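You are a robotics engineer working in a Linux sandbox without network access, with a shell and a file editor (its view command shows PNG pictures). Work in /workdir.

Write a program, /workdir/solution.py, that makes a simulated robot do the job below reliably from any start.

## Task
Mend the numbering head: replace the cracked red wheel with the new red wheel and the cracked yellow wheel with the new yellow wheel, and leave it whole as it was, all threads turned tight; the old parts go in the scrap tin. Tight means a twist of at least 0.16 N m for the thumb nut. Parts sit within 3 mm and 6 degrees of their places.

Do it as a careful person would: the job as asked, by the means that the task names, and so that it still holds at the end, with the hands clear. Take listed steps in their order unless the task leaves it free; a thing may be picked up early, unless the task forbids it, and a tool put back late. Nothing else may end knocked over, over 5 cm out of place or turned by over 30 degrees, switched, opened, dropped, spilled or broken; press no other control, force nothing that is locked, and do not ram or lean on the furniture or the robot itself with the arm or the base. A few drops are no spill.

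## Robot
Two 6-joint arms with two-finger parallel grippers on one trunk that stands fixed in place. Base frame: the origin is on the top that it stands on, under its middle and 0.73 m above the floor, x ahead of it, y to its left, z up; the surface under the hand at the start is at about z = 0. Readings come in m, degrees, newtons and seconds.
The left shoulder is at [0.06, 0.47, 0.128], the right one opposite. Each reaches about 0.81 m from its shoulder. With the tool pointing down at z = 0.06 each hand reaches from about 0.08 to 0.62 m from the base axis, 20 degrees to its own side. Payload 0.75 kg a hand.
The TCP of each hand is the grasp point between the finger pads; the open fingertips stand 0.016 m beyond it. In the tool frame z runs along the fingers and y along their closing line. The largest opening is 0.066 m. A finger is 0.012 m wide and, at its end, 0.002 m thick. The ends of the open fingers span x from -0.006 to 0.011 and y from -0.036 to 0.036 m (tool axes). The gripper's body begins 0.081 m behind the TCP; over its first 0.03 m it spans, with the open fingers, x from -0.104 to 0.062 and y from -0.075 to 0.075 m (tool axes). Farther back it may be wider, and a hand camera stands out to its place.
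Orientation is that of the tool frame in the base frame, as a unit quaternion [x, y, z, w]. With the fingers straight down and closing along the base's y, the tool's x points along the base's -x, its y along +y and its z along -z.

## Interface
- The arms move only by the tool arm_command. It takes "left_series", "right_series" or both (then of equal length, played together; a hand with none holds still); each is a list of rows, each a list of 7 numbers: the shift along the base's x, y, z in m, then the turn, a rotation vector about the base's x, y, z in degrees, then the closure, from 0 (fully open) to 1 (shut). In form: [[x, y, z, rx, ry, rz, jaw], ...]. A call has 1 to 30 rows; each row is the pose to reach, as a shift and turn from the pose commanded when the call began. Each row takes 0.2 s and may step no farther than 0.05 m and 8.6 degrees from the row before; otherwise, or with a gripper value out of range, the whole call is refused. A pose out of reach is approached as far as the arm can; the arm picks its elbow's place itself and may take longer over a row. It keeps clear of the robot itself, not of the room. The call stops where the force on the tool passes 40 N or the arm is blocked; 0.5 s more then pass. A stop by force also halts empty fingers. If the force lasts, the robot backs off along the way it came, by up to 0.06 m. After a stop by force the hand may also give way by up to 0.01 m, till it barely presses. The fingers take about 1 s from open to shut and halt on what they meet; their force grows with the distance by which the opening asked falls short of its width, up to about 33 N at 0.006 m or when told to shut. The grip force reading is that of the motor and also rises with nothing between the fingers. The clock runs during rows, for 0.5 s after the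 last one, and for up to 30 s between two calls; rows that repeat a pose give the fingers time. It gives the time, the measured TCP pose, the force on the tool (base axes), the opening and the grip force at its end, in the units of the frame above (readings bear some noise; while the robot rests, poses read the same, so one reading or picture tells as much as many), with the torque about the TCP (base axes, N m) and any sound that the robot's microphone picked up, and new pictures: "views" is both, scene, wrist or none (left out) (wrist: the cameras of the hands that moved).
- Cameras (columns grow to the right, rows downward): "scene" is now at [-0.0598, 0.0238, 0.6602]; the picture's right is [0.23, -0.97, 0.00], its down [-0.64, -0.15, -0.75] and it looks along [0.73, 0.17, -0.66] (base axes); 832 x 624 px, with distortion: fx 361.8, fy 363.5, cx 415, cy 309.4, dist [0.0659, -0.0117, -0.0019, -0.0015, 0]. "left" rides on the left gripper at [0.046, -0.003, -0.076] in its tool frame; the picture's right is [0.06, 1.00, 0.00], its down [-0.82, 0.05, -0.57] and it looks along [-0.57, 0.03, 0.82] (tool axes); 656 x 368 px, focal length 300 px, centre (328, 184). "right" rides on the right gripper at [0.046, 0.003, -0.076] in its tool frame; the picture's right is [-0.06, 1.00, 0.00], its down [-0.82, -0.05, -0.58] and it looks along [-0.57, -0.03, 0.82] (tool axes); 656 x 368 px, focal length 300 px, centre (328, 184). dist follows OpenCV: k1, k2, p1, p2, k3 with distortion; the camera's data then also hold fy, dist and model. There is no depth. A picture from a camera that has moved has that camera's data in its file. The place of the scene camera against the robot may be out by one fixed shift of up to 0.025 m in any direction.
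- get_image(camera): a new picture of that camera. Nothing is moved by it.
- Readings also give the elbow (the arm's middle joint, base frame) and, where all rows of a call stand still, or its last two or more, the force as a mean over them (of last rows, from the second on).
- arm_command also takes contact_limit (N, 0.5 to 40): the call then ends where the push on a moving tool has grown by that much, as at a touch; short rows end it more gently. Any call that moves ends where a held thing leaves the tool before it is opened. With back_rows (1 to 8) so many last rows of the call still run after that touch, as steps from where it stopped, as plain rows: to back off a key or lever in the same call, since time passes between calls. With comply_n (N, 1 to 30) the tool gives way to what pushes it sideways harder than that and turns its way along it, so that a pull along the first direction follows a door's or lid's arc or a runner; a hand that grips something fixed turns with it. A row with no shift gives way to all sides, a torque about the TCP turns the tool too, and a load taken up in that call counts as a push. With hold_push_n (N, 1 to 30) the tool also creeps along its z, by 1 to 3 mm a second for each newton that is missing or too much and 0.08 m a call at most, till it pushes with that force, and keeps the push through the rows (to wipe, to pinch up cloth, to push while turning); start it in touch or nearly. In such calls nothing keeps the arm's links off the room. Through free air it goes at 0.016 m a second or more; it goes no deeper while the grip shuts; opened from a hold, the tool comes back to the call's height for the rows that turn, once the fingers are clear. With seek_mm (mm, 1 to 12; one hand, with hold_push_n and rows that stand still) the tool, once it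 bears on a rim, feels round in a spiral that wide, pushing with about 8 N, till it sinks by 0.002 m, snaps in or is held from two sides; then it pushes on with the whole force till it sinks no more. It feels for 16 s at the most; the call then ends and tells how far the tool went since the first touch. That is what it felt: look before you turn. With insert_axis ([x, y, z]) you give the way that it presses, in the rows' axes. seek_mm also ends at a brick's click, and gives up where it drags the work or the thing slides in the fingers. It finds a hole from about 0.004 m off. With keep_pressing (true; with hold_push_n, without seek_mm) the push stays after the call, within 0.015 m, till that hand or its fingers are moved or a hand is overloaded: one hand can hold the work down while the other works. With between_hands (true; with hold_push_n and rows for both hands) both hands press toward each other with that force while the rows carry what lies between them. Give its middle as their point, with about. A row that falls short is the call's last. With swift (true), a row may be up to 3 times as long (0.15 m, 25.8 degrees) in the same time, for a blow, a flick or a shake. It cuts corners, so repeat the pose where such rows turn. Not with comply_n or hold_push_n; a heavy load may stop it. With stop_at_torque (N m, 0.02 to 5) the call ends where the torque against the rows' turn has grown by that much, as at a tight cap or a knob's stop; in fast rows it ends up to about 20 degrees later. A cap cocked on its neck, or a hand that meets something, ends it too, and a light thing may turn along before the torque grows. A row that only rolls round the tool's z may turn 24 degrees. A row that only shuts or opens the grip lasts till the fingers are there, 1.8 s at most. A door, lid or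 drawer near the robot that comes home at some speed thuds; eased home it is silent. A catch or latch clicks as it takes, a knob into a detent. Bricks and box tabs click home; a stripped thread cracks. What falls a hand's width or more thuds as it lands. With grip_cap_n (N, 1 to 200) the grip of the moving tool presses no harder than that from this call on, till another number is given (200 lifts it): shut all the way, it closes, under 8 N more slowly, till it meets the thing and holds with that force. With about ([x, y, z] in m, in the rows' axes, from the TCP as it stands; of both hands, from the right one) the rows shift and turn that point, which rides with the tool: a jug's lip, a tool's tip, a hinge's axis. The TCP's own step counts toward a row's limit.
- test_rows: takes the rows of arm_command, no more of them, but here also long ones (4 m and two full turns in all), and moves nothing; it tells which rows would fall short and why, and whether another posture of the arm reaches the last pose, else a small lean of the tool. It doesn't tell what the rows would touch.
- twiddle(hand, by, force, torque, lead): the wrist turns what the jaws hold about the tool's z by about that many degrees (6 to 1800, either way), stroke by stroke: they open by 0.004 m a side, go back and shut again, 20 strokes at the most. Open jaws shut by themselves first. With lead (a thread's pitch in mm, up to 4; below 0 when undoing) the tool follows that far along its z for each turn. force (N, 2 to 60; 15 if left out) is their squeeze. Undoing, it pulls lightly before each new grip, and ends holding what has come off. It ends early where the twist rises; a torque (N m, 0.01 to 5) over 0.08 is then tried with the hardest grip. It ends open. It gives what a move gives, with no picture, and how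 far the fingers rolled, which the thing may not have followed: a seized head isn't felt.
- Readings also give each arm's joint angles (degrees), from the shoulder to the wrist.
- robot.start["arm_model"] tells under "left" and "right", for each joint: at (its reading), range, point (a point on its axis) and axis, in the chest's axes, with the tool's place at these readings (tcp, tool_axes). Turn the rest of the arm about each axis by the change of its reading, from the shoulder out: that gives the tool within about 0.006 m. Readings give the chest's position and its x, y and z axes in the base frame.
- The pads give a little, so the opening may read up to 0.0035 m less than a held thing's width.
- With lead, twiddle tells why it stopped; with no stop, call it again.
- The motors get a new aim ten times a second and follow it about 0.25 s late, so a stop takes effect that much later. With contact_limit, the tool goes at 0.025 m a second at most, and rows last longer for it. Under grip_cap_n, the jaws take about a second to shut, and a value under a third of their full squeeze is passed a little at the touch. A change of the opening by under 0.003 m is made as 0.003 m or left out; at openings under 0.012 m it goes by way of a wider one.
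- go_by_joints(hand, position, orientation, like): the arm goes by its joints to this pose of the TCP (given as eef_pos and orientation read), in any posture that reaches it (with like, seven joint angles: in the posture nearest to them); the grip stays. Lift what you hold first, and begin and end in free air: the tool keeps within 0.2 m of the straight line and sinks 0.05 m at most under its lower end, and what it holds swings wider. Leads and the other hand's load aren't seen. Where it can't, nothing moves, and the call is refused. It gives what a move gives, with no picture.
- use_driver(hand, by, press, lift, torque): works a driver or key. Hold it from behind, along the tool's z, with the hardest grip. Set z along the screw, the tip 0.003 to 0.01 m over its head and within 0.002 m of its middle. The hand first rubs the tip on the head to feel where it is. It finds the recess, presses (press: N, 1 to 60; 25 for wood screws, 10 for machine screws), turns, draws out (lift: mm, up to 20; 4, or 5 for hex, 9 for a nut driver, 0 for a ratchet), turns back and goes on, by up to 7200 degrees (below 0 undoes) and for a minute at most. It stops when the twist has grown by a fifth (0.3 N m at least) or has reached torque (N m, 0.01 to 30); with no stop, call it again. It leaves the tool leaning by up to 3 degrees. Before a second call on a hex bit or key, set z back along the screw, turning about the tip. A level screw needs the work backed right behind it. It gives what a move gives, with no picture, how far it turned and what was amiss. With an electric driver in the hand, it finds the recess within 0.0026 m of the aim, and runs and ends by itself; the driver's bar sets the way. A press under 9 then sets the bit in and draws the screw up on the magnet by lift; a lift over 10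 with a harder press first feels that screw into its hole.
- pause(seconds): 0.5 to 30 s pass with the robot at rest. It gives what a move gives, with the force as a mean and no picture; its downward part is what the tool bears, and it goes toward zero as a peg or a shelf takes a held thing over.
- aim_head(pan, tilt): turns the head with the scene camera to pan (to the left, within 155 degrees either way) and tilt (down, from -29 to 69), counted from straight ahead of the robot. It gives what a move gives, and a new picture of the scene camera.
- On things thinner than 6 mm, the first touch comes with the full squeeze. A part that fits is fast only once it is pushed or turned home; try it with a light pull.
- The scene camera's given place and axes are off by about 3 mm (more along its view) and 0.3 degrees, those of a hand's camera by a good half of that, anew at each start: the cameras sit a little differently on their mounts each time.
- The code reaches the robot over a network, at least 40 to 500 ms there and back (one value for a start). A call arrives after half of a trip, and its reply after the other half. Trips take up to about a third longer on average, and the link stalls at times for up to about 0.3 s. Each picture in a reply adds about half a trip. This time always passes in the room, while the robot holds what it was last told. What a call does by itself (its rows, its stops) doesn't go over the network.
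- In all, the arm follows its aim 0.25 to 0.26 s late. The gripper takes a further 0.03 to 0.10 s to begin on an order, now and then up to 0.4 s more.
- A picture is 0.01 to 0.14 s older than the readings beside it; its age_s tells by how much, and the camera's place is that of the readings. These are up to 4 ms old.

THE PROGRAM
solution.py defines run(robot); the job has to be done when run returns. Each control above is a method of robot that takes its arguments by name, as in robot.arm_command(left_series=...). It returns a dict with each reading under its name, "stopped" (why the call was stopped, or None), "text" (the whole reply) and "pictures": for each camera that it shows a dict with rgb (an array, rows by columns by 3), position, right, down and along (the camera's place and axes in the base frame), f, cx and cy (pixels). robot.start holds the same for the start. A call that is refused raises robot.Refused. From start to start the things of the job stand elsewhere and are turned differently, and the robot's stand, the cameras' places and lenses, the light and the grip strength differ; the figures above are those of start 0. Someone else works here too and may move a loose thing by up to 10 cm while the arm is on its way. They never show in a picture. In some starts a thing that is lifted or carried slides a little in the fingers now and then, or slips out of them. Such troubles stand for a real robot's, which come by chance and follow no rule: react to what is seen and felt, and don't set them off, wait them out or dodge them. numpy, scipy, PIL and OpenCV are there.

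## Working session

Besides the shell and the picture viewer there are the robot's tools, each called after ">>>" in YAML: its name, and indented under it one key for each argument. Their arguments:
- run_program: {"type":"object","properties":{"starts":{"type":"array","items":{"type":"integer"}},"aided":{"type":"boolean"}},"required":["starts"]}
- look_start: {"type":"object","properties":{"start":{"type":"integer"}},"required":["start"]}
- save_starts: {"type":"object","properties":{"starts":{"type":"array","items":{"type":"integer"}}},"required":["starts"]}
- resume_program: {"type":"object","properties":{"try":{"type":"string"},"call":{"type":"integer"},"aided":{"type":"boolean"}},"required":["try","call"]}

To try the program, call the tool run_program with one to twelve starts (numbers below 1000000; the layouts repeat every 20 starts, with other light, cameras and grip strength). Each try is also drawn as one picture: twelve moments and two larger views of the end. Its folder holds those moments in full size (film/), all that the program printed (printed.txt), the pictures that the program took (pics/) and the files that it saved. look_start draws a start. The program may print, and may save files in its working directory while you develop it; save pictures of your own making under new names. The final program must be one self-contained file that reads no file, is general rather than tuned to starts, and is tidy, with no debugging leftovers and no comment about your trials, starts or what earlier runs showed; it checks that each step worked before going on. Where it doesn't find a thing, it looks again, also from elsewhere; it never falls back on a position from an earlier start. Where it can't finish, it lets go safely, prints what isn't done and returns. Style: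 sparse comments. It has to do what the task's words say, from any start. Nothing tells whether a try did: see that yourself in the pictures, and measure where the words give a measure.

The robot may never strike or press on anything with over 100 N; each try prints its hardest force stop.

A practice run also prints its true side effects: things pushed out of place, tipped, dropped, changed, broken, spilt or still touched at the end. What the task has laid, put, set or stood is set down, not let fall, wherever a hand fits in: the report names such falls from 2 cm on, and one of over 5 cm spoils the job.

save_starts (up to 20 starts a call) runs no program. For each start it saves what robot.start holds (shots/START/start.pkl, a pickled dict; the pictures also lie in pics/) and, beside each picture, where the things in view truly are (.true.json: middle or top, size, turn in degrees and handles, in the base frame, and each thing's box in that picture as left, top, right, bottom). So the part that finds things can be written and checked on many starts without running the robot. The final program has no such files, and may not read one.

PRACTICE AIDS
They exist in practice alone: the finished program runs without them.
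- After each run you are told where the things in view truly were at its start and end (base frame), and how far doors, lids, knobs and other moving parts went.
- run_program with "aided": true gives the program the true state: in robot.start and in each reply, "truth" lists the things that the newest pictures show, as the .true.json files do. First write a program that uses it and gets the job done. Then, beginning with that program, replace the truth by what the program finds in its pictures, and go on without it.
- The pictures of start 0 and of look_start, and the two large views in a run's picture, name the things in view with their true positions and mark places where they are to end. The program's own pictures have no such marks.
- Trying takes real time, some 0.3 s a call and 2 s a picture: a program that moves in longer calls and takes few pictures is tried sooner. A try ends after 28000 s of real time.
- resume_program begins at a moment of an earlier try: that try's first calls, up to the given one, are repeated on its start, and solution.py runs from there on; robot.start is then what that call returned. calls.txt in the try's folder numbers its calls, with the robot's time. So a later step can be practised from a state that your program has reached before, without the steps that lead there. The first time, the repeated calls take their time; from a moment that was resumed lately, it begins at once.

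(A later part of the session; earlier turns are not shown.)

```bash
cd /workdir && sed -n 380,740p src/e_job.py
```

```text
        best, room = self.easiest(hand, [self.place(part) @ part.grip(yaw, self.s) for yaw in yaws],
                                  part.opening(self.s), part)
        log('  grip', yaws[best], 'room', room)
        return yaws[best], room

    def turn_over(self, giver):
        """Passes the held part to the other hand, fingertips to fingertips; returns that hand."""
        part, taker = giver.part, next(hand for hand in self.hands if hand is not giver)
        log('== turn over', part.name)
        part.oriented = part.shape is not wheel
        taker.spread(SPAN)
        for hand, gap in ((giver, 0.02), (taker, 0.13)):
            side = np.sign(hand.shoulder[1])
            self.set_out(hand)
            hand.go(down(36, [0.21, side * gap, 0.28]))
            hand.shift(w=[-90 * side, 0, 0])
        W = giver.T @ giver.hold @ part.over
        grip = min((part.grip(yaw, self.s) for yaw in part.grips), key=lambda T: np.linalg.norm(taker.off(W @ T)[1]))
        for gap in (0.05, 0.03, 0.018, 0):
            view = taker.look()
            view.T = inv(W) @ view.T
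            start = search(view, part.solids, pose(), self.s, 0.01 + gap, (-12, 0, 12))[0][1]
            seen, q = self.refine(view, part, [start], tilt=6)
            trace(view, part.name, part.solids, seen, self.s, q)
            if q < 0.5:
                raise Trouble(f'the {part.name} is not seen in the {giver.side} hand')
            W = W @ seen @ yawed(wrap(heading(seen), part.period) - heading(seen))
            log('  rel', show(inv(W) @ taker.T), show(grip))
            taker.shift(*taker.off(W @ up(gap) @ grip), step=0.01)
        taker.settle(W @ grip, 0.002, 0.0015, 3)
        log('  rel', show(inv(W) @ taker.T), show(grip))
        self.clasp(taker, part, W, grip)
        giver.release(SPAN)
        return taker

    def put_aside(self, hand, taker):
        """Lays the held part on bare baize, within reach of the hand that will take it next."""
        part = hand.part
        log('== put aside', part.name)
        spots = self.board_points(0.04, 0.01)
        spots[:, 2] = self.head[2, 3]
        space = np.vstack([circle(0.015, 0.005, 4), circle(0.036, 0.005, 16), circle(0.065, 0.1, 24)])
        room = self.clearance(spots[:, None] + space)
        lack = {h: np.array([h.lack(down(0, p + [0, 0, 0.03])) for p in spots]) for h in self.hands}
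        score = room.clip(max=0.035) + 10 * room.clip(max=0) - 0.03 * np.linalg.norm(spots - self.head[:3, 3], axis=1)
        for h in hand, taker:
            score -= np.interp(lack[h], (-0.53, -0.33, -0.06, -0.005, 0.5), (0.2, 0, 0, 0.005, 1))
        if hand is taker:
            score -= 0.3 * (0.06 - np.maximum(*lack.values())).clip(0)
        righting = pose(R=rot([0, -np.clip(swing(hand.hold), -38, 38) * (lean(hand.hold) > 35), 0]))
        for _ in range(5):
            tried = sum(np.linalg.norm(spots - bad, axis=1) < 0.04 for bad in self.shunned[-5:])
            spot = spots[np.argmax(score - tried)]
            self.shunned.append(spot)
            tools = [down(a, spot + [0, 0, 0.02]) @ righting for a in range(0, 360, 15)]
            tool = tools[self.easiest(hand, tools, part.opening(self.s))[0]]
            if self.bare(self.glance(hand, tool), spot):
                break
        self.travel(hand, tool)
        self.lower(hand, tool, spot[2], hand.width + 0.016)
        self.shunned.clear()
        part.oriented &= lean(part.at) < LEANS or part.shape is not wheel
        part.at = levelled(part.at) if lean(part.at) < 45 else self.on_board(spot)

    def bare(self, view, spot):
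        points = spot + np.vstack([circle(r, 0.005, round(r * 3000)) for r in np.arange(0.003, 0.035, 0.002)])
        uv = view.pixels(points[self.beyond(points) < -0.03])
        edges = np.linalg.norm(sample(view.grain, uv), axis=1) * view.is_free(uv) > 0.55
        keep(view, name='bare', uv=uv[view.is_free(uv)][::5], q=edges.mean())
        log('  bare', view.n, edges.mean(), view.is_free(uv).mean())
        return edges.mean() < 0.03

    def lower(self, hand, tool, floor, opening):
        """Lowers the held part at the tool's place until it touches the floor, and lets go.

        Each failure widens what passes for the floor, so that the hand gets rid of the part in the end."""
        part, slack = hand.part, 0.008 + 0.008 * hand.balks
        hand.balks += 1
        corners = np.vstack([solid.points for solid in part.solids]) * self.s
        tool = hand.within_reach(tool)
        tool = up(floor - apply(tool @ hand.hold, corners)[:, 2].min()) @ tool
        if hand.T[2, 3] > tool[2, 3] + slack + 0.052:
            hand.settle(up(slack + 0.032) @ tool, 0.005, 0.02, 4, tries=2)
        hand.settle(up(slack + 0.004) @ tool, 0.003, 0.005, 2, tries=3)
        for _ in range(4):
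            if hand.shift([0, 0, -0.03], step=0.004, contact_limit=5) and hand.T[2, 3] < tool[2, 3] + slack:
                break
        else:
            raise Trouble(f'something is in the way of the {part.name}')
        log('  down', (hand.T[2, 3] - tool[2, 3]) / MM, show(hand.T @ hand.hold))
        part.at = hand.T @ hand.hold
        hand.release(opening)
        self.doubt = None
        hand.rise(hand.T[2, 3] + 0.04)

    # The steps of the job

    def strip(self, part):
        self.take_off(part)
        self.inspected = False
        taker = self.reacher(self.worker, self.berth(part), 0.02) if part.cracked else self.worker
        if not part.cracked or taker is not self.worker:
            self.put_aside(self.worker, taker)

    def berth(self, part):
        """The place for a cracked wheel: the far end of the tin, or midway in the room that the other one leaves."""
        end = self.tin_size[0] * MM / 2
        for other in self.parts:
            if other is not part and other.at is not None and self.in_tin(other.at):
                x = (inv(self.tin) @ other.at)[0, 3]
                return self.tin @ pose([(x - math.copysign(end + 0.015, x)) / 2, 0, 0])
        ends = [self.tin @ pose([side * (end - 0.037), 0, 0]) for side in (-1, 1)]
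        return max(ends, key=lambda W: apart(W, self.head))

    def scrap(self, part):
        hand = self.worker if self.worker.part is part else self.reacher(self.worker, self.berth(part), 0.02)
        if hand.part is not part:
            self.get(hand, part)
        if hand.part is part:
            log('== scrap', part.name)
            self.lay_in_tin(hand)
            hand.rise(self.cruise())
            view = hand.look()
            W = self.recognise(view, part, part.at, 0.03)
            if W is None or not self.see_tin(view) or not self.in_tin(W):
                raise Trouble(f'the {part.name} does not lie in the tin')
            part.at = W
            tell(part.name, 'scrap tin')
        part.scrapped = True

    def lay_in_tin(self, hand):
        part = hand.part
        for _ in range(3):
            tools = [self.berth(part) @ down(a, [0, 0, 0.025]) for a in (0, 180)]
            yaw = 180 * self.easiest(hand, tools, hand.width + 0.008)[0]
            if self.see_tin(self.glance(hand, self.tin @ down(yaw) @ pose([0.065, 0, 0]))):
                break
        else:
            raise Trouble('the tin is not where it was')
        self.travel(hand, self.berth(part) @ down(yaw))
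        hand.settle(self.berth(part) @ down(yaw, [0, 0, 0.07]), 0.004, 0.01, 3, tries=3)
        view, solids = self.see_held(hand), tin(*self.tin_size)
        W, q = max((fit(view, solids, self.tin @ pose([0, y, z]), 1, ((0.001, 0.004, 0.004), (1, 1, 2)), (8, 4))
                    for y in np.arange(-0.009, 0.01, 0.003) for z in (-0.005, 0, 0.005)), key=quality)
        trace(view, 'tin', solids, W, 1, q)
        if q < 0.4:
            raise Trouble('the tin is not where it was')
        self.tin = self.on_board(W[:2, 3], heading(W))
        hand.settle(self.berth(part) @ down(yaw, [0, 0, 0.052]), 0.002, 0.005, 2, tries=3)
        self.lower(hand, self.berth(part) @ down(yaw, [0, 0, 0.025]), self.tin[2, 3] + 0.004, hand.width + 0.008)

    def mount(self, part):
        hand = self.worker
        self.get(hand, part)
        self.bring_over_shaft()
        self.slide_down(part.seat)
        hand.release(part.opening(self.s))
        hand.rise(hand.T[2, 3] + 0.035)
        seen = self.see_on_shaft(self.see_head(), part, [part.seat])
        tell(part.name, 'service block')
        if not seen or not part.seated:
            raise Trouble(f'the {part.name} does not sit right')
        self.doubt = None

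    def bring_over_shaft(self):
        hand, part = self.worker, self.worker.part
        log('== bring', part.name)
        self.doubt = part
        view = self.glance(hand, self.on_shaft(SHAFT_TOP) @ inv(hand.hold))
        W, q = max(self.track_head(view, 0.012), key=quality)
        trace(view, 'head', self.head_solids(), W, self.s, q)
        if q < 0.55 or apart(W @ up(0.1), self.head) > 0.013:
            raise Trouble('the head is not where it was')
        self.travel(hand, self.on_shaft(SHAFT_TOP) @ inv(hand.hold))
        hand.settle(self.on_shaft(SHAFT_TOP + 20) @ inv(hand.hold), 0.002, 0.005, 1, tries=3)
        self.see_held(hand)
        if lean(hand.hold) > 12 or np.linalg.norm((hand.hold - hand.taken)[:3, 3]) > 0.006:
            raise Trouble(f'the {part.name} has slid in the fingers')
        self.hover()

    def hover(self):
        self.worker.settle(self.on_shaft(SHAFT_TOP + 6) @ inv(self.worker.hold), 0.0008, 0.0025, 1, tries=3)

    def slide_down(self, seat):
        """Lowers the held part along the shaft, feeling for the way where it catches."""
        hand, part = self.worker, self.worker.part
        spirals = [3, 3, 4.5, 4.5, 6]
        for _ in range(36):
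            d, w = hand.off(self.on_shaft(seat) @ inv(hand.hold))
            steer = 0.6 * (self.height() > SHAFT_TOP)
            step = 0.004 if self.height() > 92 else 0.014
            hand.shift([*steer * d[:2], -np.clip(0.002 - d[2], 0.002, step)], w / 2, step=0.006)
            log('  rel', show(inv(self.head) @ hand.T @ hand.hold), 'level', self.height(), 'seat', seat)
            if self.height() < seat + 2.2 and hand.force[2] > 4.5 or self.height() < seat - 4:
                self.stack.append(part)
                part.level, part.turn = seat, 0.0
                return
            if hand.force[2] > 6:
                if not spirals:
                    break
                caught = self.height()
                hand.shift(rest=3, hold_push_n=6, seek_mm=spirals.pop(0))
                if self.height() > max(caught - 1.5, SHAFT_TOP - 4) and apart(hand.T @ hand.hold, self.head) > 0.0035:
                    hand.rise(hand.T[2, 3] + 0.012)
                    self.hover()
        self.draw()
        raise Trouble(f'the {part.name} does not go down the shaft')

    def nut_yaw(self, twist):
        return self.worker.bearing(self.head) + twist - heading(self.head)

    def grip_nut(self, twist):
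        """Takes the nut with the wrist wound up, and bears down so that the loose block stays put."""
        self.doubt = self.nut
        self.worker.rise(self.cruise())
        self.grasp(self.worker, self.nut, self.nut_yaw(twist))
        self.worker.shift(rest=7, hold_push_n=PUSH)

    def turn_nut(self, twist, **options):
        return self.worker.roll(twist - self.worker.twist(self.worker.T), hold_push_n=PUSH, **options)

    def unscrew(self):
        hand, loose = self.worker, 0
        for _ in range(18):
            self.grip_nut(-STROKE)
            if not loose:
                before = hand.read
                self.turn_nut(45 - STROKE)
                loose = int(abs(hand.torque[2]) < 0.14 and apart(before, hand.read) < 0.003)
            if loose:
                self.turn_nut(STROKE)
                loose += 1
                if (self.nut.level > THREAD_TOP - 2 or loose > 6) and self.draw(step=0.004):
                    return
            hand.release(self.nut.opening(self.s))
        raise Trouble('the thumb nut does not come off')

    def screw_on(self):
        hand, part = self.worker, self.nut
        if part not in self.stack:
            self.get(hand, part)
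            turn = yawed(heading(inv(hand.hold)[:3, :3] @ DOWN) - self.nut_yaw(STROKE - 15))
            hand.hold, hand.taken = hand.hold @ turn, hand.taken @ turn
            self.bring_over_shaft()
            self.slide_down(THREAD_TOP)
        log('== screw')
        for _ in range(14):
            if hand.part is None:
                self.grip_nut(STROKE)
            near = part.level < part.seat + 3.5
            tight = self.turn_nut(-STROKE, turn=6 if near else 23, stop_at_torque=0.12) and near and self.tighten()
            hand.release(part.opening(self.s))
            if tight:
                break
        else:
            raise Trouble('the thumb nut does not get tight')
        hand.rise(hand.T[2, 3] + 0.03)
        self.sight(hand, part)
        tell(part.name, 'service block')
        self.tight, self.doubt = True, None

    def tighten(self):
        """Turns the nut on in small steps; True if it then bears well over the twist that is asked."""
        hand, twists = self.worker, [0.0]
        while np.mean(twists[-2:]) < 1.8 * TIGHT and len(twists) < 12 and hand.twist(hand.T) > -169:
            hand.roll(-2, rest=1, hold_push_n=PUSH)
            twists.append(hand.torque[2])
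        return np.mean(twists[-2:]) > 1.55 * TIGHT

    def empty_hands(self):
        for hand in sorted(self.hands, key=lambda hand: hand.part is not None):
            part = hand.part
            if part is not None and part not in self.stack:
                hand.part = None
                hand.shift(rest=1)
                if hand.width > hand.full - 0.008:
                    hand.part, doubt = part, self.doubt
                    self.put_aside(hand, hand)
                    self.doubt = doubt
                    continue
                part.at = self.on_board(hand.T[:2, 3])
                part.oriented = part.shape is not wheel
            if not hand.parked:
                hand.release(max(hand.width, hand.full + 0.012))
                hand.rise(self.cruise())

    def recover(self):
        """Leaves both hands empty and clear, and finds out what became of the part that was being handled."""
        self.empty_hands()
        if self.doubt is not None:
            self.inspect()

    def inspect(self):
        """Measures the head anew and looks which parts are on its shaft."""
        if self.doubt and self.doubt not in self.stack:
            self.stack.append(self.doubt)
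            self.doubt.level = self.doubt.seat
        view = self.find_head(lambda: self.see_head(0.05, unsure=2))
        for part in self.stack[:-3:-1]:
            if self.see_on_shaft(view, part, np.arange(part.seat, SHAFT_TOP + 1, 4)):
                part.at = None
                break
            self.stack.pop()
            part.oriented &= part.at is not None or part.shape is not wheel
        self.inspected, self.doubt = True, None

    def steps(self):
        """What remains to be done, from how things stand now."""
        wanted = [self.white, self.red, self.blue, self.yellow, self.plate, self.nut]
        right = 0
        while right < len(self.stack) and self.stack[right] is wanted[right] and wanted[right].seated:
            right += 1
        steps = [('find the things', self.survey)] * (not self.surveyed)
        loose = [part for part in self.parts if part.cracked and not part.scrapped and part not in self.stack]
        for part in loose + self.stack[right:][::-1]:
            steps += [(f'take off the {part.name}', self.strip, part)] * (part in self.stack)
            steps += [(f'scrap the {part.name}', self.scrap, part)] * part.cracked
        steps += [('check the stripped head', self.inspect)] * (not self.inspected)
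        steps += [(f'put on the {part.name}', self.mount, part) for part in wanted[right:-1]]
        return steps + [('tighten the thumb nut', self.screw_on)] * (not self.tight)

    def attempt(self, step, *args):
        """Does a step or, if the last one failed, puts things straight instead; True if that worked."""
        try:
            if self.trouble:
                self.recover()
                self.trouble = None
            else:
                step(*args)
        except (Trouble, self.robot.Refused) as trouble:
            self.trouble = trouble
            log('TROUBLE', trouble)
            budget()
        return not self.trouble

    def run(self):
        failures = Counter()
        while self.steps():
            name, *step = self.steps()[0]
            log('=====', name)
            failures[name] += not self.attempt(*step)
            if failures[name] > PATIENCE:
                print(f'Stopped, as {self.trouble}. Not done: ' + ', '.join(step[0] for step in self.steps()) + '.')
                break
        for _ in range(PATIENCE):
            self.doubt = self.trouble = None
            if self.attempt(self.withdraw):
                return
        print(f'The hands are not clear, as {self.trouble}.')

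    def withdraw(self):
        self.empty_hands()
        for hand in self.hands:
            self.park(hand)


def run(robot):
    Job(robot).run()
```

```bash
cd /workdir && cat src/a_geom.py src/b_vision.py
```

```text
"""Mends the numbering head: strips it, scraps the cracked wheels and builds it up with the new ones."""
import math
from collections import Counter
from functools import cached_property

import cv2
import numpy as np
from scipy.optimize import least_squares
from scipy.spatial import ConvexHull
from scipy.spatial.transform import Rotation

MM = 0.001
DOWN = np.diag([-1.0, 1.0, -1.0])


class Trouble(Exception):
    """A step did not work out; the job puts things straight and tries it again."""


# Poses are 4 x 4 matrices, angles are in degrees.

def rot(v):
    return Rotation.from_rotvec(v, degrees=True).as_matrix()


def rotvec(R):
    return Rotation.from_matrix(R[:3, :3]).as_rotvec(degrees=True)


def pose(p=(0, 0, 0), R=None):
    T = np.eye(4)
    T[:3, 3] = p
    if R is not None:
        T[:3, :3] = R[:3, :3]
    return T


def inv(T):
    return pose(-T[:3, :3].T @ T[:3, 3], T[:3, :3].T)


def apply(T, X):
    return np.asarray(X, float) @ T[:3, :3].T + T[:3, 3]


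def yawed(a, p=(0, 0, 0)):
    return pose(p, rot([0, 0, a]))


def down(yaw, p=(0, 0, 0)):
    return yawed(yaw, p) @ pose(R=DOWN)


def up(d):
    return pose([0, 0, d])


def wrap(a, period=360):
    return (a + period / 2) % period - period / 2


def heading(T):
    return math.degrees(math.atan2(T[1, 0] - T[0, 1], T[0, 0] + T[1, 1]))


def lean(T):
    return math.degrees(math.acos(min(1.0, abs(T[2, 2]))))


def swing(H):
    """How far a part in the tool's frame is turned from flat about the fingers' closing line."""
    return math.degrees(math.atan2(-H[0, 2], -H[2, 2]))


def levelled(T, pivot=(0, 0, 0)):
    return yawed(heading(T), apply(T, pivot)) @ pose(-np.asarray(pivot))


def apart(A, B):
    return float(np.linalg.norm(A[:2, 3] - B[:2, 3]))


def circle(r, z, n=24, x=0.0, phase=0.0):
    a = np.radians(phase + np.arange(n) * 360 / n)
    return np.c_[x + r * np.cos(a), r * np.sin(a), np.full(n, z)]


class Solid:
    """A convex body, given by its corners in mm."""

    def __init__(self, points):
        self.points = P = np.asarray(points, float) * MM
        hull = ConvexHull(P)
        self.planes = np.unique(hull.equations.round(9), axis=0)
        rows = []
        for i, tri in enumerate(hull.simplices):
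            for k, j in enumerate(hull.neighbors[i]):
                n1, n2 = hull.equations[i, :3], hull.equations[j, :3]
                if j > i and n1 @ n2 < 0.9999:
                    a, b = np.delete(tri, k)
                    rows.append([P[a], P[b], n1, n2])
        self.a, self.b, self.n1, self.n2 = np.array(rows).transpose(1, 0, 2)
        self.sharp = (self.n1 * self.n2).sum(1) < math.cos(math.radians(50))

    def edges(self, eye):
        f1 = (self.n1 * (eye - self.a)).sum(1) > 0
        f2 = (self.n2 * (eye - self.a)).sum(1) > 0
        seen = (f1 != f2) | (f1 & self.sharp)
        return self.a[seen], self.b[seen]

    def hides(self, X, eye):
        n, d = self.planes[:, :3], self.planes[:, 3] + 0.05 * MM
        u, v = X @ n.T + d, (eye - X) @ n.T
        t = -u / np.where(np.abs(v) < 1e-12, 1e-12, v)
        return np.where(v < 0, t, 0).max(1).clip(0) < np.where(v >= 0, t, 1).min(1)


def lathe(profile, n=24, x=0.0, phase=0.0):
    return Solid(np.vstack([circle(r, z, n, x, phase) for r, z in profile]))


def disc(r, z, x=0.0):
    return Solid(np.vstack([circle(r, z, 20, x), [[x, 0, z - 0.05]]]))


def box(x0, x1, y, z0, z1, r=0.0):
    bevel = r * np.array([(1, 0, 0), (0, 1, 0), (0, 0, 1), (.71, .71, 0), (.71, 0, .71), (0, .71, .71)])
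    corner = np.array([x1 - x0, 2 * y, z1 - z0]) / 2 - r + bevel
    points = np.vstack([corner * [i, j, k] for i in (-1, 1) for j in (-1, 1) for k in (-1, 1)])
    return Solid(np.unique(points, axis=0) + [(x0 + x1) / 2, 0, (z0 + z1) / 2])


# The head's design in mm, z along the shaft and x toward the guide pin. Its scale is measured.

PITCH = 14.0
SHAFT_TOP = 107.1
FRAME = [box(-58.9, 58.9, 42.3, 0, 20, 2), box(-23.6, 40.1, 23, 20, 30),
         lathe([(3.06, 30), (3.06, 97.9), (1.75, 100.2)], 12, x=31.1),
         lathe([(4, 30), (4, 105), (3, SHAFT_TOP)], 12)]


def wheel(z=0.0):
    return [lathe([(22, z), (22, z + 11.55)], 10, phase=18),
            lathe([(10.14, z + 11.55), (10.14, z + 13.6)]), disc(4.1, z + 13.7)]


def plate(z=0.0):
    return [box(-23.6, 40.1, 23, z, z + 10), disc(4.5, z + 10.1), disc(3.6, z + 10.1, 31.1)]


def nut(z=0.0):
    return [lathe([(13.44, z + 4.3), (13.44, z + 15), (13, z + 16)]),
            lathe([(8, z), (8, z + 4.3)]), disc(3.9, z + 16.1)]


class View:
    """A picture with its camera. Its tone holds log brightness, redness and yellowness."""

    def __init__(self, pic):
        self.rgb, self.f, self.c = pic['rgb'], pic['f'], np.array([pic['cx'], pic['cy']])
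        if pic.get('dist') is not None:
            lens, plain = (np.array([[self.f, 0, self.c[0]], [0, fy, self.c[1]], [0, 0, 1]])
                           for fy in (pic['fy'], self.f))
            self.rgb = cv2.undistort(self.rgb, lens, np.array(pic['dist']), None, plain)
        axes = np.c_[pic['right'], pic['down'], pic['along']]
        self.T = pose(pic['position'], Rotation.from_matrix(axes).as_matrix())
        r, g, b = cv2.split(np.log(cv2.GaussianBlur(self.rgb.astype(np.float32), (0, 0), 0.7) + 20))
        self.tone = cv2.merge([(r + g + b) / 3, 1.5 * (r - g), (r + g) / 2 - b])
        self.free = np.ones(self.rgb.shape[:2], np.uint8)

    def project(self, Xc):
        return self.f * Xc[..., :2] / np.maximum(Xc[..., 2:], 1e-3) + self.c

    def pixels(self, X):
        return self.project(apply(inv(self.T), X))

    def is_free(self, uv):
        h, w = self.free.shape
        u, v = np.moveaxis(np.round(uv).astype(int), -1, 0)
        inside = (u > 2) & (u < w - 3) & (v > 2) & (v < h - 3)
        return inside & (self.free[v.clip(0, h - 1), u.clip(0, w - 1)] > 0)

    def cover(self, polygon):
        mask = cv2.fillPoly(np.zeros_like(self.free), [np.round(polygon).astype(np.int32)], 1)
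        self.free = self.free & (1 - cv2.dilate(mask, np.ones((9, 9), np.uint8)))

    def median_tone(self, X):
        uv = self.pixels(X)
        uv = uv[self.is_free(uv)]
        return np.median(sample(self.tone, uv), 0) if len(uv) else np.zeros(3)

    @cached_property
    def grain(self):
        """Each pixel's edge direction, as a vector at twice its angle, about 1 long on a clear edge."""
        gx, gy = (cv2.Sobel(self.tone, cv2.CV_32F, *order) / 8 for order in ((1, 0), (0, 1)))
        xx, yy, xy = (gx * gx).sum(2), (gy * gy).sum(2), (gx * gy).sum(2)
        return cv2.GaussianBlur(np.dstack([xx - yy, 2 * xy]) / (xx + yy + 0.03 ** 2)[..., None], (0, 0), 1.0)


def sample(img, uv):
    flat = uv.astype(np.float32).reshape(uv.shape[0], -1, 2)
    out = cv2.remap(img, flat[..., 0], flat[..., 1], cv2.INTER_LINEAR, borderMode=cv2.BORDER_REPLICATE)
    return out.reshape(uv.shape[:-1] + img.shape[2:])


def outline(view, solids, W, s, gap=3.0):
    """Points on the visible edges of the solids at pose W and scale s, with their pixels and normals."""
    T = inv(view.T) @ W
    eye = inv(T)[:3, 3] / s
    a, b = (np.vstack(ends) for ends in zip(*(solid.edges(eye) for solid in solids)))
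    length = np.linalg.norm(view.project(apply(T, a * s)) - view.project(apply(T, b * s)), axis=1).clip(0, 600)
    run = np.cumsum(length)
    marks = np.arange(gap / 2, run[-1], gap)
    e = np.searchsorted(run, marks)
    D = (b - a)[e]
    X = b[e] - D * ((run[e] - marks) / length[e])[:, None]
    seen = ~np.any([solid.hides(X, eye) for solid in solids], 0)
    X, D = X[seen] * s, D[seen]
    uv = view.project(apply(T, X))
    t = view.project(apply(T, X + 1e-3 * D)) - uv
    t /= np.linalg.norm(t, axis=1, keepdims=True) + 1e-12
    return X, uv, np.c_[-t[:, 1], t[:, 0]]


def edge_peaks(view, uv, n, reach):
    d = np.arange(-reach - 1, reach + 1.1, 0.5)
    line = uv[:, None] + d[:, None] * n[:, None]
    side = 1.5 * np.c_[n[:, 1], -n[:, 0]][:, None]
    p = sum(sample(view.tone, line + k * side) for k in (-1, 0, 1)) / 3
    g = np.linalg.norm(p[:, 2:] - p[:, :-2], axis=2)
    lo, mid, hi = g[:, :-2], g[:, 1:-1], g[:, 2:]
    peak = (mid >= lo) & (mid > hi)
    at = d[2:-2] + 0.25 * (lo - hi) / np.minimum(lo - 2 * mid + hi, -1e-6) * peak
    return at, peak * mid ** 2 / (mid ** 2 + 0.05 ** 2)


def fit(view, solids, W, s, sd=(0.01, 3.0), reaches=(6, 3), pivot=(0, 0, 0)):
    """Draws the solids onto the picture's edges. sd: how far the pivot may shift and the body turn.

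    Returns the pose and the share of the outline that lies on an edge."""
    T = T0 = inv(view.T) @ W @ pose(pivot)
    prior = np.diag(1 / np.r_[np.broadcast_to(sd[0], 3), np.radians(np.broadcast_to(sd[1], 3))] ** 2)
    for reach in reaches:
        X, uv, n = outline(view, solids, W, s)
        free = view.is_free(uv)
        if free.sum() < 20:
            return W, 0.0
        X, uv, n = X[free] - pivot, uv[free], n[free]
        at, strength = edge_peaks(view, uv, n, reach)
        for sigma in np.geomspace(reach / 2, max(reach / 5, 0.7), 6):
            Xc = apply(T, X)
            off = at - ((view.project(Xc) - uv) * n).sum(1)[:, None]
            w = strength * np.exp(-0.5 * (off / sigma) ** 2)
            w /= w.sum(1, keepdims=True) + 0.15
            g = np.c_[n, -(n * Xc[:, :2]).sum(1) / Xc[:, 2]] * (view.f / Xc[:, 2:]) @ T[:3, :3]
            J = np.c_[g, np.cross(X, g)]
            D = inv(T0) @ T
            k = 0.15 / sigma ** 2
            step = np.linalg.solve(k * (J.T * w.sum(1)) @ J + prior,
                                   k * J.T @ (w * off).sum(1) - prior @ np.r_[D[:3, 3], np.radians(rotvec(D))])
            T = T @ pose(step[:3], rot(np.degrees(step[3:])))
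        W = view.T @ T @ inv(pose(pivot))
    return W, float(w.sum(1).mean())


def agreement(view, solids, W, s):
    """How well the picture's edges run along the outline of the solids."""
    _, uv, n = outline(view, solids, W, s, 1.0)
    c, d = n.T * view.is_free(uv)
    return float((sample(view.grain, uv) * np.c_[c * c - d * d, 2 * c * d]).sum() / max(c @ c + d @ d, len(uv) / 2))


def quality(result):
    return result[1]


def search(view, solids, W, s, radius, turns=(0,), paint=None, handicap=None, count=1, stances=(pose(),)):
    """Slides the solids about W in its plane; returns the best places as (score, pose).

    paint: a picture that is 1 where the colour is right, and the points that should show that colour.
    handicap: gives what is taken off the score at each place. stances: how the solids may rest on the plane."""
    step = 1.5 * abs((inv(view.T) @ W)[2, 3]) / view.f
    step = max(step, radius / 250)
    half = math.ceil(radius / step)
    K = np.array([[view.f, 0, view.c[0]], [0, view.f, view.c[1]], [0, 0, 1]]) @ inv(view.T)[:3]

    def sweep(img, point):
        H = K @ np.c_[[step, 0, 0, 0], [0, step, 0, 0], np.r_[point - [half * step, half * step, 0], 1]]
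        return cv2.warpPerspective(img, H, (2 * half + 1,) * 2, flags=cv2.INTER_LINEAR | cv2.WARP_INVERSE_MAP)

    grain = np.dstack([view.grain * view.free[..., None], view.free]).astype(np.float32)
    maps, poses = [], [W @ yawed(turn) @ stance for turn in turns for stance in stances]
    for T in poses:
        X, _, n = outline(view, solids, T, s)
        some = np.unique(np.linspace(0, len(X) - 1, 90).astype(int)) if len(X) else []
        total, seen = np.zeros((2, 2 * half + 1, 2 * half + 1), np.float32)
        for point, (c, d) in zip(apply(T, X[some]), n[some]):
            g = sweep(grain, point)
            total += g[..., 0] * np.float32(c * c - d * d) + g[..., 1] * np.float32(2 * c * d)
            seen += g[..., 2]
        score = total / np.maximum(seen, 0.5 * len(some) + 1)
        if paint is not None:
            score *= np.mean([sweep(paint[0], point) for point in apply(T, paint[1])], 0)
        maps.append(score)
    score, turn = np.max(maps, 0), np.argmax(maps, 0)
    y, x = np.mgrid[-half:half + 1, -half:half + 1] * step
    shifts = np.dstack([x, y, 0 * x])
    if handicap is not None:
        score -= handicap(W[:3, 3] + shifts)
    found = []
    for _ in range(count):
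        j, i = np.unravel_index(score.argmax(), score.shape)
        found.append((float(score[j, i]), pose(shifts[j, i]) @ poses[turn[j, i]]))
        cv2.circle(score, (int(i), int(j)), math.ceil(0.02 / step), -1, -1)
    return found
```

```bash
cd /workdir && cat src/c_hand.py; cat src/z_log.py; cat dev/x_rim.py; ls; ls dev
```

```text
FINGER = np.array([[12.8, 13.1, -8.7], [8.0, 0.55, 17.1], [-2.2, 0.3, 16.0], [-17.6, 4.5, -28.7]]) * MM
TIP = 0.016
SPAN = 0.066


def gripper(opening):
    """Points on the outside of the fingers, the body and the camera, in the tool's frame."""
    fingers = [[i * x, j * (opening / MM / 2 + y), z] for i in (-1, 0, 1) for j in (-1, 1)
               for x, y, z in ((8, 2, 16), (11, 7, 5), (15, 13, -9), (22, 25, -40), (28, 36, -65))]
    body = [[x, y, -81] for x in np.linspace(-104, 40, 10) for y in np.linspace(-75, 75, 11) if x > -45 or abs(y) < 50]
    rest = [[62, y, -62] for y in (-12, 0, 12)] + [[x, y, -111] for x in (-40, 0, 40) for y in (-105, 105)]
    return np.array(fingers + body + rest) * MM


class Hand:
    """One arm. read is the pose it reports, aim the one it was last sent, T the reading less its known tilt.

    hold is the pose of the held part in the tool's frame, taken that pose when it was gripped."""

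    def __init__(self, robot, side):
        self.robot, self.side = robot, side
        model = robot.start['arm_model'][side]
        shoulder, elbow, wrist = np.array(model['point'])[[1, 3, 5]]
        self.shoulder = shoulder + robot.start['chest position']
        self.arm = np.linalg.norm(elbow - shoulder) + np.linalg.norm(wrist - elbow) - 0.010
        self.length = np.linalg.norm(model['tcp'] - wrist)
        self.note(robot.start)
        self.aim = self.read.copy()
        self.jaw = 0.0
        self.skew = np.eye(3)
        self.mount = inv(self.read) @ View(robot.start['pictures'][side]).T
        self.parked = self.calibrated = self.anchored = False
        self.part = self.hold = self.taken = None
        self.full, self.balks = 0.0, 0

    def note(self, reply):
        mine = {key[len(self.side) + 1:]: value for key, value in reply.items() if key.startswith(self.side)}
        self.read = pose(mine['eef_pos'], Rotation.from_quat(mine['orientation']).as_matrix())
        self.width, self.joints = mine['gripper_width'], list(mine['joint angles'])
        self.force = np.array(mine.get('mean force', mine['contact_force']))
        self.torque = np.array(mine['wrist_torque'])
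        return reply

    def bearing(self, T):
        return math.degrees(math.atan2(T[1, 3] - self.shoulder[1], T[0, 3] - self.shoulder[0]))

    def twist(self, T):
        """The wrist's roll at a pose."""
        return wrap(heading(T[:3, :3] @ DOWN) - self.bearing(T))

    def lack(self, T):
        """How far a pose lies out of reach."""
        return np.linalg.norm(T[:3, 3] - self.length * T[:3, 2] - self.shoulder) - self.arm

    def within_reach(self, T):
        """The pose, leaned outward as little as the arm's reach allows."""
        nod = rot(rot([0, 0, self.bearing(T)]) @ [0, -0.5, 0])
        for _ in range(70):
            if self.lack(T) > 0:
                T = pose(T[:3, 3], nod @ T[:3, :3])
        return T

    @property
    def error(self):
        Z = rot([0, 0, self.bearing(self.read)])
        return Z @ self.skew @ Z.T

    @property
    def T(self):
        return pose(self.read[:3, 3], self.error @ self.read[:3, :3])

    def level(self, upright, trust=1.0):
        """Learns the tilt of the readings from the seen axis of something that stands upright."""
        Z = rot([0, 0, self.bearing(self.read)])
        self.skew = Z.T @ rot(trust * np.degrees(np.cross(upright, [0, 0, 1]))) @ self.error @ Z

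    def off(self, goal):
        goal = self.within_reach(pose(goal[:3, 3], self.error.T @ goal[:3, :3]))
        return goal[:3, 3] - self.read[:3, 3], rotvec(goal[:3, :3] @ self.read[:3, :3].T)

    def shift(self, d=(0, 0, 0), w=(0, 0, 0), step=0.03, turn=8.0, rest=0, **options):
        """Moves the aim; returns why the move was stopped, if it was."""
        d, w = np.array(d, float), np.array(w, float)
        n = math.ceil(max(np.linalg.norm(d) / step, np.linalg.norm(w) / turn, 1e-6))
        if n + rest > 30:
            return (self.shift(d / 2, w / 2, step, turn, **options)
                    or self.shift(d / 2, w / 2, step, turn, rest, **options))
        return self.play([np.r_[d, w] * k / n for k in [*range(1, n + 1), *[n] * rest]], **options)

    def play(self, path, **options):
        rows = [[*map(float, row), self.jaw] for row in path]
        reply = self.note(self.robot.arm_command(**{self.side + '_series': rows}, **options))
        stop, d, w = reply['stopped'], rows[-1][:3], rows[-1][3:6]
        self.anchored &= not any('out of reach' in key for key in reply)
        self.aim = pose(self.aim[:3, 3] + d, rot(w) @ self.aim[:3, :3])
        if stop:
            self.aim = pose(self.read[:3, 3], self.read if 'measured one' in stop else self.aim)
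        log('       aim-read', (self.aim - self.read)[:3, 3] / MM, rotvec(self.aim[:3, :3] @ self.read[:3, :3].T))
        if self.part and (self.width < self.full - 0.008 or 'left the tool' in (stop or '')):
            raise Trouble(f'the {self.part.name} slipped from the fingers')
        if stop and ('passed its limit' in stop or 'blocked' in stop):
            raise Trouble(f'the {self.side} hand ran into something')
        return stop

    def anchor(self):
        """Sends the arm to about where it reads, so that its aim is known and it can roll on the spot."""
        aim = self.within_reach(up(0.008) @ self.read)
        self.note(self.robot.go_by_joints(hand=self.side, position=aim[:3, 3].tolist(), like=self.joints,
                                          orientation=Rotation.from_matrix(aim[:3, :3]).as_quat().tolist()))
        self.aim, self.anchored = aim, True

    def roll(self, by, turn=23.0, **options):
        return self.shift(w=-by * self.aim[:3, 2], turn=turn, **options)

    def wobble(self, by):
        tilts = (1, 0), (0, 0), (-1, 0), (0, 1), (0, 0), (0, -1), (0, 0)
        self.play([[0, 0, 0, by * x, by * y, 0] for x, y in tilts for _ in range(3 if x or y else 1)])

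    def rise(self, z):
        for _ in range(4):
            if self.read[2, 3] < z - 0.008:
                self.shift(*self.off(up(z + 0.008 - self.read[2, 3]) @ self.T))

    def spread(self, width):
        """Sets the opening for the moves that follow."""
        self.jaw = float(np.clip(1 - width / SPAN, 0, 1))

    def release(self, width):
        self.part, self.balks = None, 0
        self.spread(width)
        self.shift()
        if self.width < min(width, SPAN) - 0.003:
            self.shift(rest=1)

    def shut(self, force):
        self.jaw = 1.0
        self.shift(rest=1, grip_cap_n=force)

    def go(self, goal, step=0.04):
        by = self.twist(goal) - self.twist(self.T) + self.bearing(goal) - self.bearing(self.T)
        spare = 8 * max(apart(goal, self.T) / step, 4)
        if abs(by) > spare:
            self.roll(np.clip(by, -165 - self.twist(self.T), 165 - self.twist(self.T)))
        return self.shift(*self.off(goal), step=step)

    def settle(self, goal, tol=0.0012, ztol=0.002, wtol=1.5, tries=5):
        """Corrects the aim by the readings until the hand is at the goal. Rising is jerky, so too low is better."""
        stuck = 0
        for _ in range(tries):
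            d, w = self.off(goal)
            level = -ztol < d[2] < 2.2 * ztol
            if level and np.hypot(*d[:2]) < tol and np.linalg.norm(w) < wtol:
                break
            z = self.read[2, 3]
            dz = min(d[2], 0) if level else 0.95 * d[2] + 0.002 * stuck * np.sign(d[2])
            self.shift([*0.85 * d[:2], dz], 0.85 * w, step=0.025)
            if self.force[2] > 10:
                raise Trouble(f'something is in the way of the {self.side} hand')
            stuck = not level and (self.read[2, 3] - z) / d[2] < 0.2

    def fingers(self, view, mount):
        return [view.project(apply(inv(mount), (FINGER + [0, self.width / 2, 0]) * [1, sign, 1])) for sign in (-1, 1)]

    def look(self):
        view = View(self.robot.get_image(camera=self.side)['pictures'][self.side])
        view.T = self.T @ self.mount
        for (c, a, b, d), x in zip(self.fingers(view, self.mount), (-50, 700)):
            view.cover([(x, c[1] - 5), c, a, b, d, b + 4 * (d - b), (x, 900)])
        return view

    def calibrate(self):
        """Finds the camera's true place on the hand from the outline of the fingers."""
        view = self.look()

        def marks(x):
            out = []
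            for line in self.fingers(view, pose(x) @ self.mount):
                for a, b in zip(line, line[1:]):
                    t = (b - a) / np.linalg.norm(b - a)
                    out.append(np.c_[a + np.outer(np.linspace(0.1, 0.85, 20), b - a), [[-t[1], t[0]]] * 20])
            return np.vstack(out)

        def refined(shift):
            def miss(x):
                return ((marks(x) - m)[:, :2] * m[:, 2:]).sum(1) - at[best]

            for reach in (12, 6, 3, 2):
                m = marks(shift)
                at, strength = edge_peaks(view, m[:, :2], m[:, 2:], reach)
                best = np.arange(len(m)), (strength * np.exp(-0.5 * (at / reach) ** 2)).argmax(1)
                shift = least_squares(lambda x: miss(x) * strength[best], shift,
                                      loss='cauchy', f_scale=reach / 4, x_scale=MM).x
            return shift, np.mean(strength[best] * np.exp(-miss(shift) ** 2))

        shift, q = max((refined(np.array([x, 0, z]) * MM) for x in (-3, 0, 3) for z in (-6, -2, 2, 6)), key=quality)
        log('mount', self.side, shift / MM, q)
        self.mount = pose(shift) @ self.mount
        self.calibrated = q > 0.72


import pickle, time, traceback, os
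np.set_printoptions(precision=2, suppress=True, linewidth=220)
_LOG = open('log.txt', 'a')
_N = {'call': 0, 'truth': None}
def log(*a):
    print(*[round(float(x), 3) if isinstance(x, (float, np.floating)) else x for x in a], file=_LOG, flush=True)
def show(T):
    return None if T is None else [round(float(v), 1) for v in (*T[:3, 3] * 1000, *np.degrees(T[:2, 2]), heading(T if T[2, 2] > 0 else T[:3, :3] @ DOWN))]
def tell(*names):
    if _N['truth']: log('TRUTH', [(t['name'], t['centre'], t['yaw'], t['tilt']) for t in _N['truth'] if t['name'] in names and 'tilt' in t])
class Spy:
    def __init__(self, robot):
        self.r = robot; self.start = robot.start; self.Refused = robot.Refused; _N['truth'] = robot.start.get('truth')
        if len(self.start.get('pictures') or {}) < 3:
            self.start = dict(self.start, pictures={c: robot.get_image(camera=c)['pictures'][c] for c in ('left', 'right')})
    def __getattr__(self, name):
        f = getattr(self.r, name)
        def call(**kw):
            _N['call'] += 1
            try:
                r = f(**kw)
            except self.Refused as e:
                log('  #%d REFUSED' % _N['call'], name, str(e)[:300]); raise
            if r.get('truth') is not None and r.get('pictures'): _N['truth'] = r['truth']
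            if 't' in r and name != 'get_image':
                for side in ('left', 'right'):
                    rows = kw.get(side + '_series')
                    if rows or kw.get('hand') == side:
                        R = Rotation.from_quat(r[side + '_orientation']).as_matrix()
                        z = R[:, 2]
                        log('  #%d %.0f' % (_N['call'], r['t']), side[0].upper(), ('%dr' % len(rows), np.r_[np.array(rows[-1][:3]) * 1000, rows[-1][3:6]].round(1).tolist()) if rows else name,
                            '> p', (np.array(r[side + '_eef_pos']) * 1000).round(1).tolist(), 'z', np.degrees(z[:2]).round(1).tolist(), 'y%.1f' % heading(R @ DOWN), 'F', np.round(r.get(side + '_mean force', r[side + '_contact_force']), 1).tolist(), 'T%.2f' % r[side + '_wrist_torque'][2],
                            'w%.1f/%.0f' % (r[side + '_gripper_width'] * 1000, r[side + '_gripper_force']), rows and {k: v for k, v in kw.items() if 'series' not in k} or '', r['stopped'] or '',
                            {k: v for k, v in r.items() if not k.startswith(('left_', 'right_', 'chest', 'head', 'text', 'truth', 'pictures', 'left joints', 'right joints', 'stopped')) and k != 't'} or '')
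            for p in (r.get('pictures') or {}).values(): p['n'] = _N['call']
            return r
        return call
_View = View.__init__
def _view(self, pic):
    _View(self, pic); self.n = pic.get('n', 0); self.pic = {k: v for k, v in pic.items() if k != 'rgb'}; self.raw = pic['rgb']; self.truth = _N['truth']
View.__init__ = _view
def keep(view, **meta):
    os.makedirs('v', exist_ok=True)
    f = 'v/%04d' % view.n
    if not os.path.exists(f + '.png'): cv2.imwrite(f + '.png', view.raw[..., ::-1])
    with open(f + '.pkl', 'ab') as o: pickle.dump(dict(meta, pic=view.pic, T=view.T, truth=view.truth, free=cv2.imencode('.png', view.free)[1]), o)
def trace(view, name, solids, W, s, q, **meta):
    uv = outline(view, solids, W, s)[1]
    keep(view, name=name, W=W, s=s, q=q, uv=uv[view.is_free(uv)].astype(np.float32), **meta)
    log('  see', view.n, name, 'q%.2f' % q, show(W))
def budget():
    _N['bad'] = _N.get('bad', 0) + 1
    if _N['bad'] > BUDGET: raise RuntimeError('budget')
BUDGET = 10
_run = run
def run(robot):
    t0, c0 = time.time(), time.process_time()
    try:
        _run(Spy(robot))
    except Exception:
        log(traceback.format_exc()); print(traceback.format_exc()[-80:])
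    log('REAL', time.time() - t0, 'CPU', time.process_time() - c0, time.strftime('%X'))
def _run(robot):
    job = Job(robot)
    job.survey()
    hand = job.worker
    done = []
    def fetch(part):
        if part in job.stack: job.take_off(part)
        else: job.get(hand, part)
    def stand(part):
        fetch(part)
        job.put_aside(hand, hand)
        job.locate(hand, part)
        W = job.place(part)
        yaw = min(part.grips, key=lambda y: abs(hand.twist(W @ part.grip(y, job.s))))
        job.grasp(hand, part, yaw)
        W = hand.T @ hand.hold
        job.release(hand, hand.width + 0.012)
        centre = apply(W, [0, 0, 0.0085 if part is job.nut else 0.0055])
        def pitched(a, c, back):
            return pose(c, levelled(hand.T @ pose(R=DOWN))[:3, :3] @ DOWN @ rot([0, a, 0])) @ up(-back)
        hand.rise(hand.T[2, 3] + 0.04)
        goal = pitched(SIGN * 33, centre + [0, 0, 0.002 if part is job.nut else 0.004], 0.012)
        hand.settle(up(0.03) @ goal, tries=3)
        hand.settle(goal, ztol=0.0012)
        hand.shut(40)
        H = inv(hand.T) @ W
        hand.part, hand.full, hand.hold, hand.taken = part, hand.width, H, H
        hand.rise(hand.T[2, 3] + 0.04)
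        tool = pitched(-SIGN * 53, centre + [0, 0, 0.05], 0.012)
        hand.settle(tool, 0.005, 0.01, 3, tries=2)
        job.lower(hand, tool, job.head[2, 3], hand.width + 0.016)
        hand.rise(job.cruise())
        hand.settle(pitched(0, hand.T[:3, 3], 0), 0.005, 0.01, 3, tries=1)
        hand.anchored = False
        part.at, part.oriented = job.on_board(centre), part.shape is not wheel
        done.append(part)
    def lose(part):
        fetch(part)
        h = job.turn_over(hand) if part is job.nut else hand
        y = np.clip(job.head[1, 3], -0.2, 0.2) * (1 if h is hand else 0.3)
        tool = down(0, [0.155, y, 0.02]); tool = down(h.bearing(tool), tool[:3, 3])
        job.travel(h, tool)
        job.lower(h, tool, job.head[2, 3] - 0.006, h.width + 0.016)
        part.at, part.oriented = job.on_board(job.head[:2, 3] + [0.05, 0.1]), part.shape is not wheel
        done.append(part)
    def rescue(part):
        job.get(hand, part)
        tell(part.name)
        job.put_aside(hand, hand)
        done.remove(part)
    k = int(abs(robot.start['left_eef_pos'][0]) * 1e4) % 4
    log('MODE', k)
    parts = (job.red, job.yellow)[k // 2], job.nut
    for part, how in zip(parts, (stand, stand)):
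        log('===== stage', how.__name__, part.name)
        for _ in range(5):
            if part not in done: job.attempt(how, part)
        log('===== rescue', part.name)
        for _ in range(7):
            if part in done: job.attempt(rescue, part)
    job.withdraw()
SIGN = 1
BUDGET = 16
dev
pics
runs
shots
solution.py
src
src_016
src_020
src_021
src_029
src_030
src_032
src_033
start0
a1.py
a2.py
base0.py
cal.py
cal1.py
col.py
collar.py
crop.py
dbg.py
ed.py
edge.py
final_033.py
fp.py
gl.py
h2.py
hyp.py
kin0.py
lg.py
lib.py
lint.py
ln.py
log.py
merit.py
mk.sh
mont.py
nutmap.py
ov.sh
plot.py
ps.py
rect.py
rim.py
rim2.py
sk.py
sl.py
strip.py
t1.py
t2.py
t3.py
tr.py
un.py
un2.py
v1.py
vs.py
x1.py
x2.py
x3.py
x_flip.py
x_rim.py
yaw.py
zs.py
```

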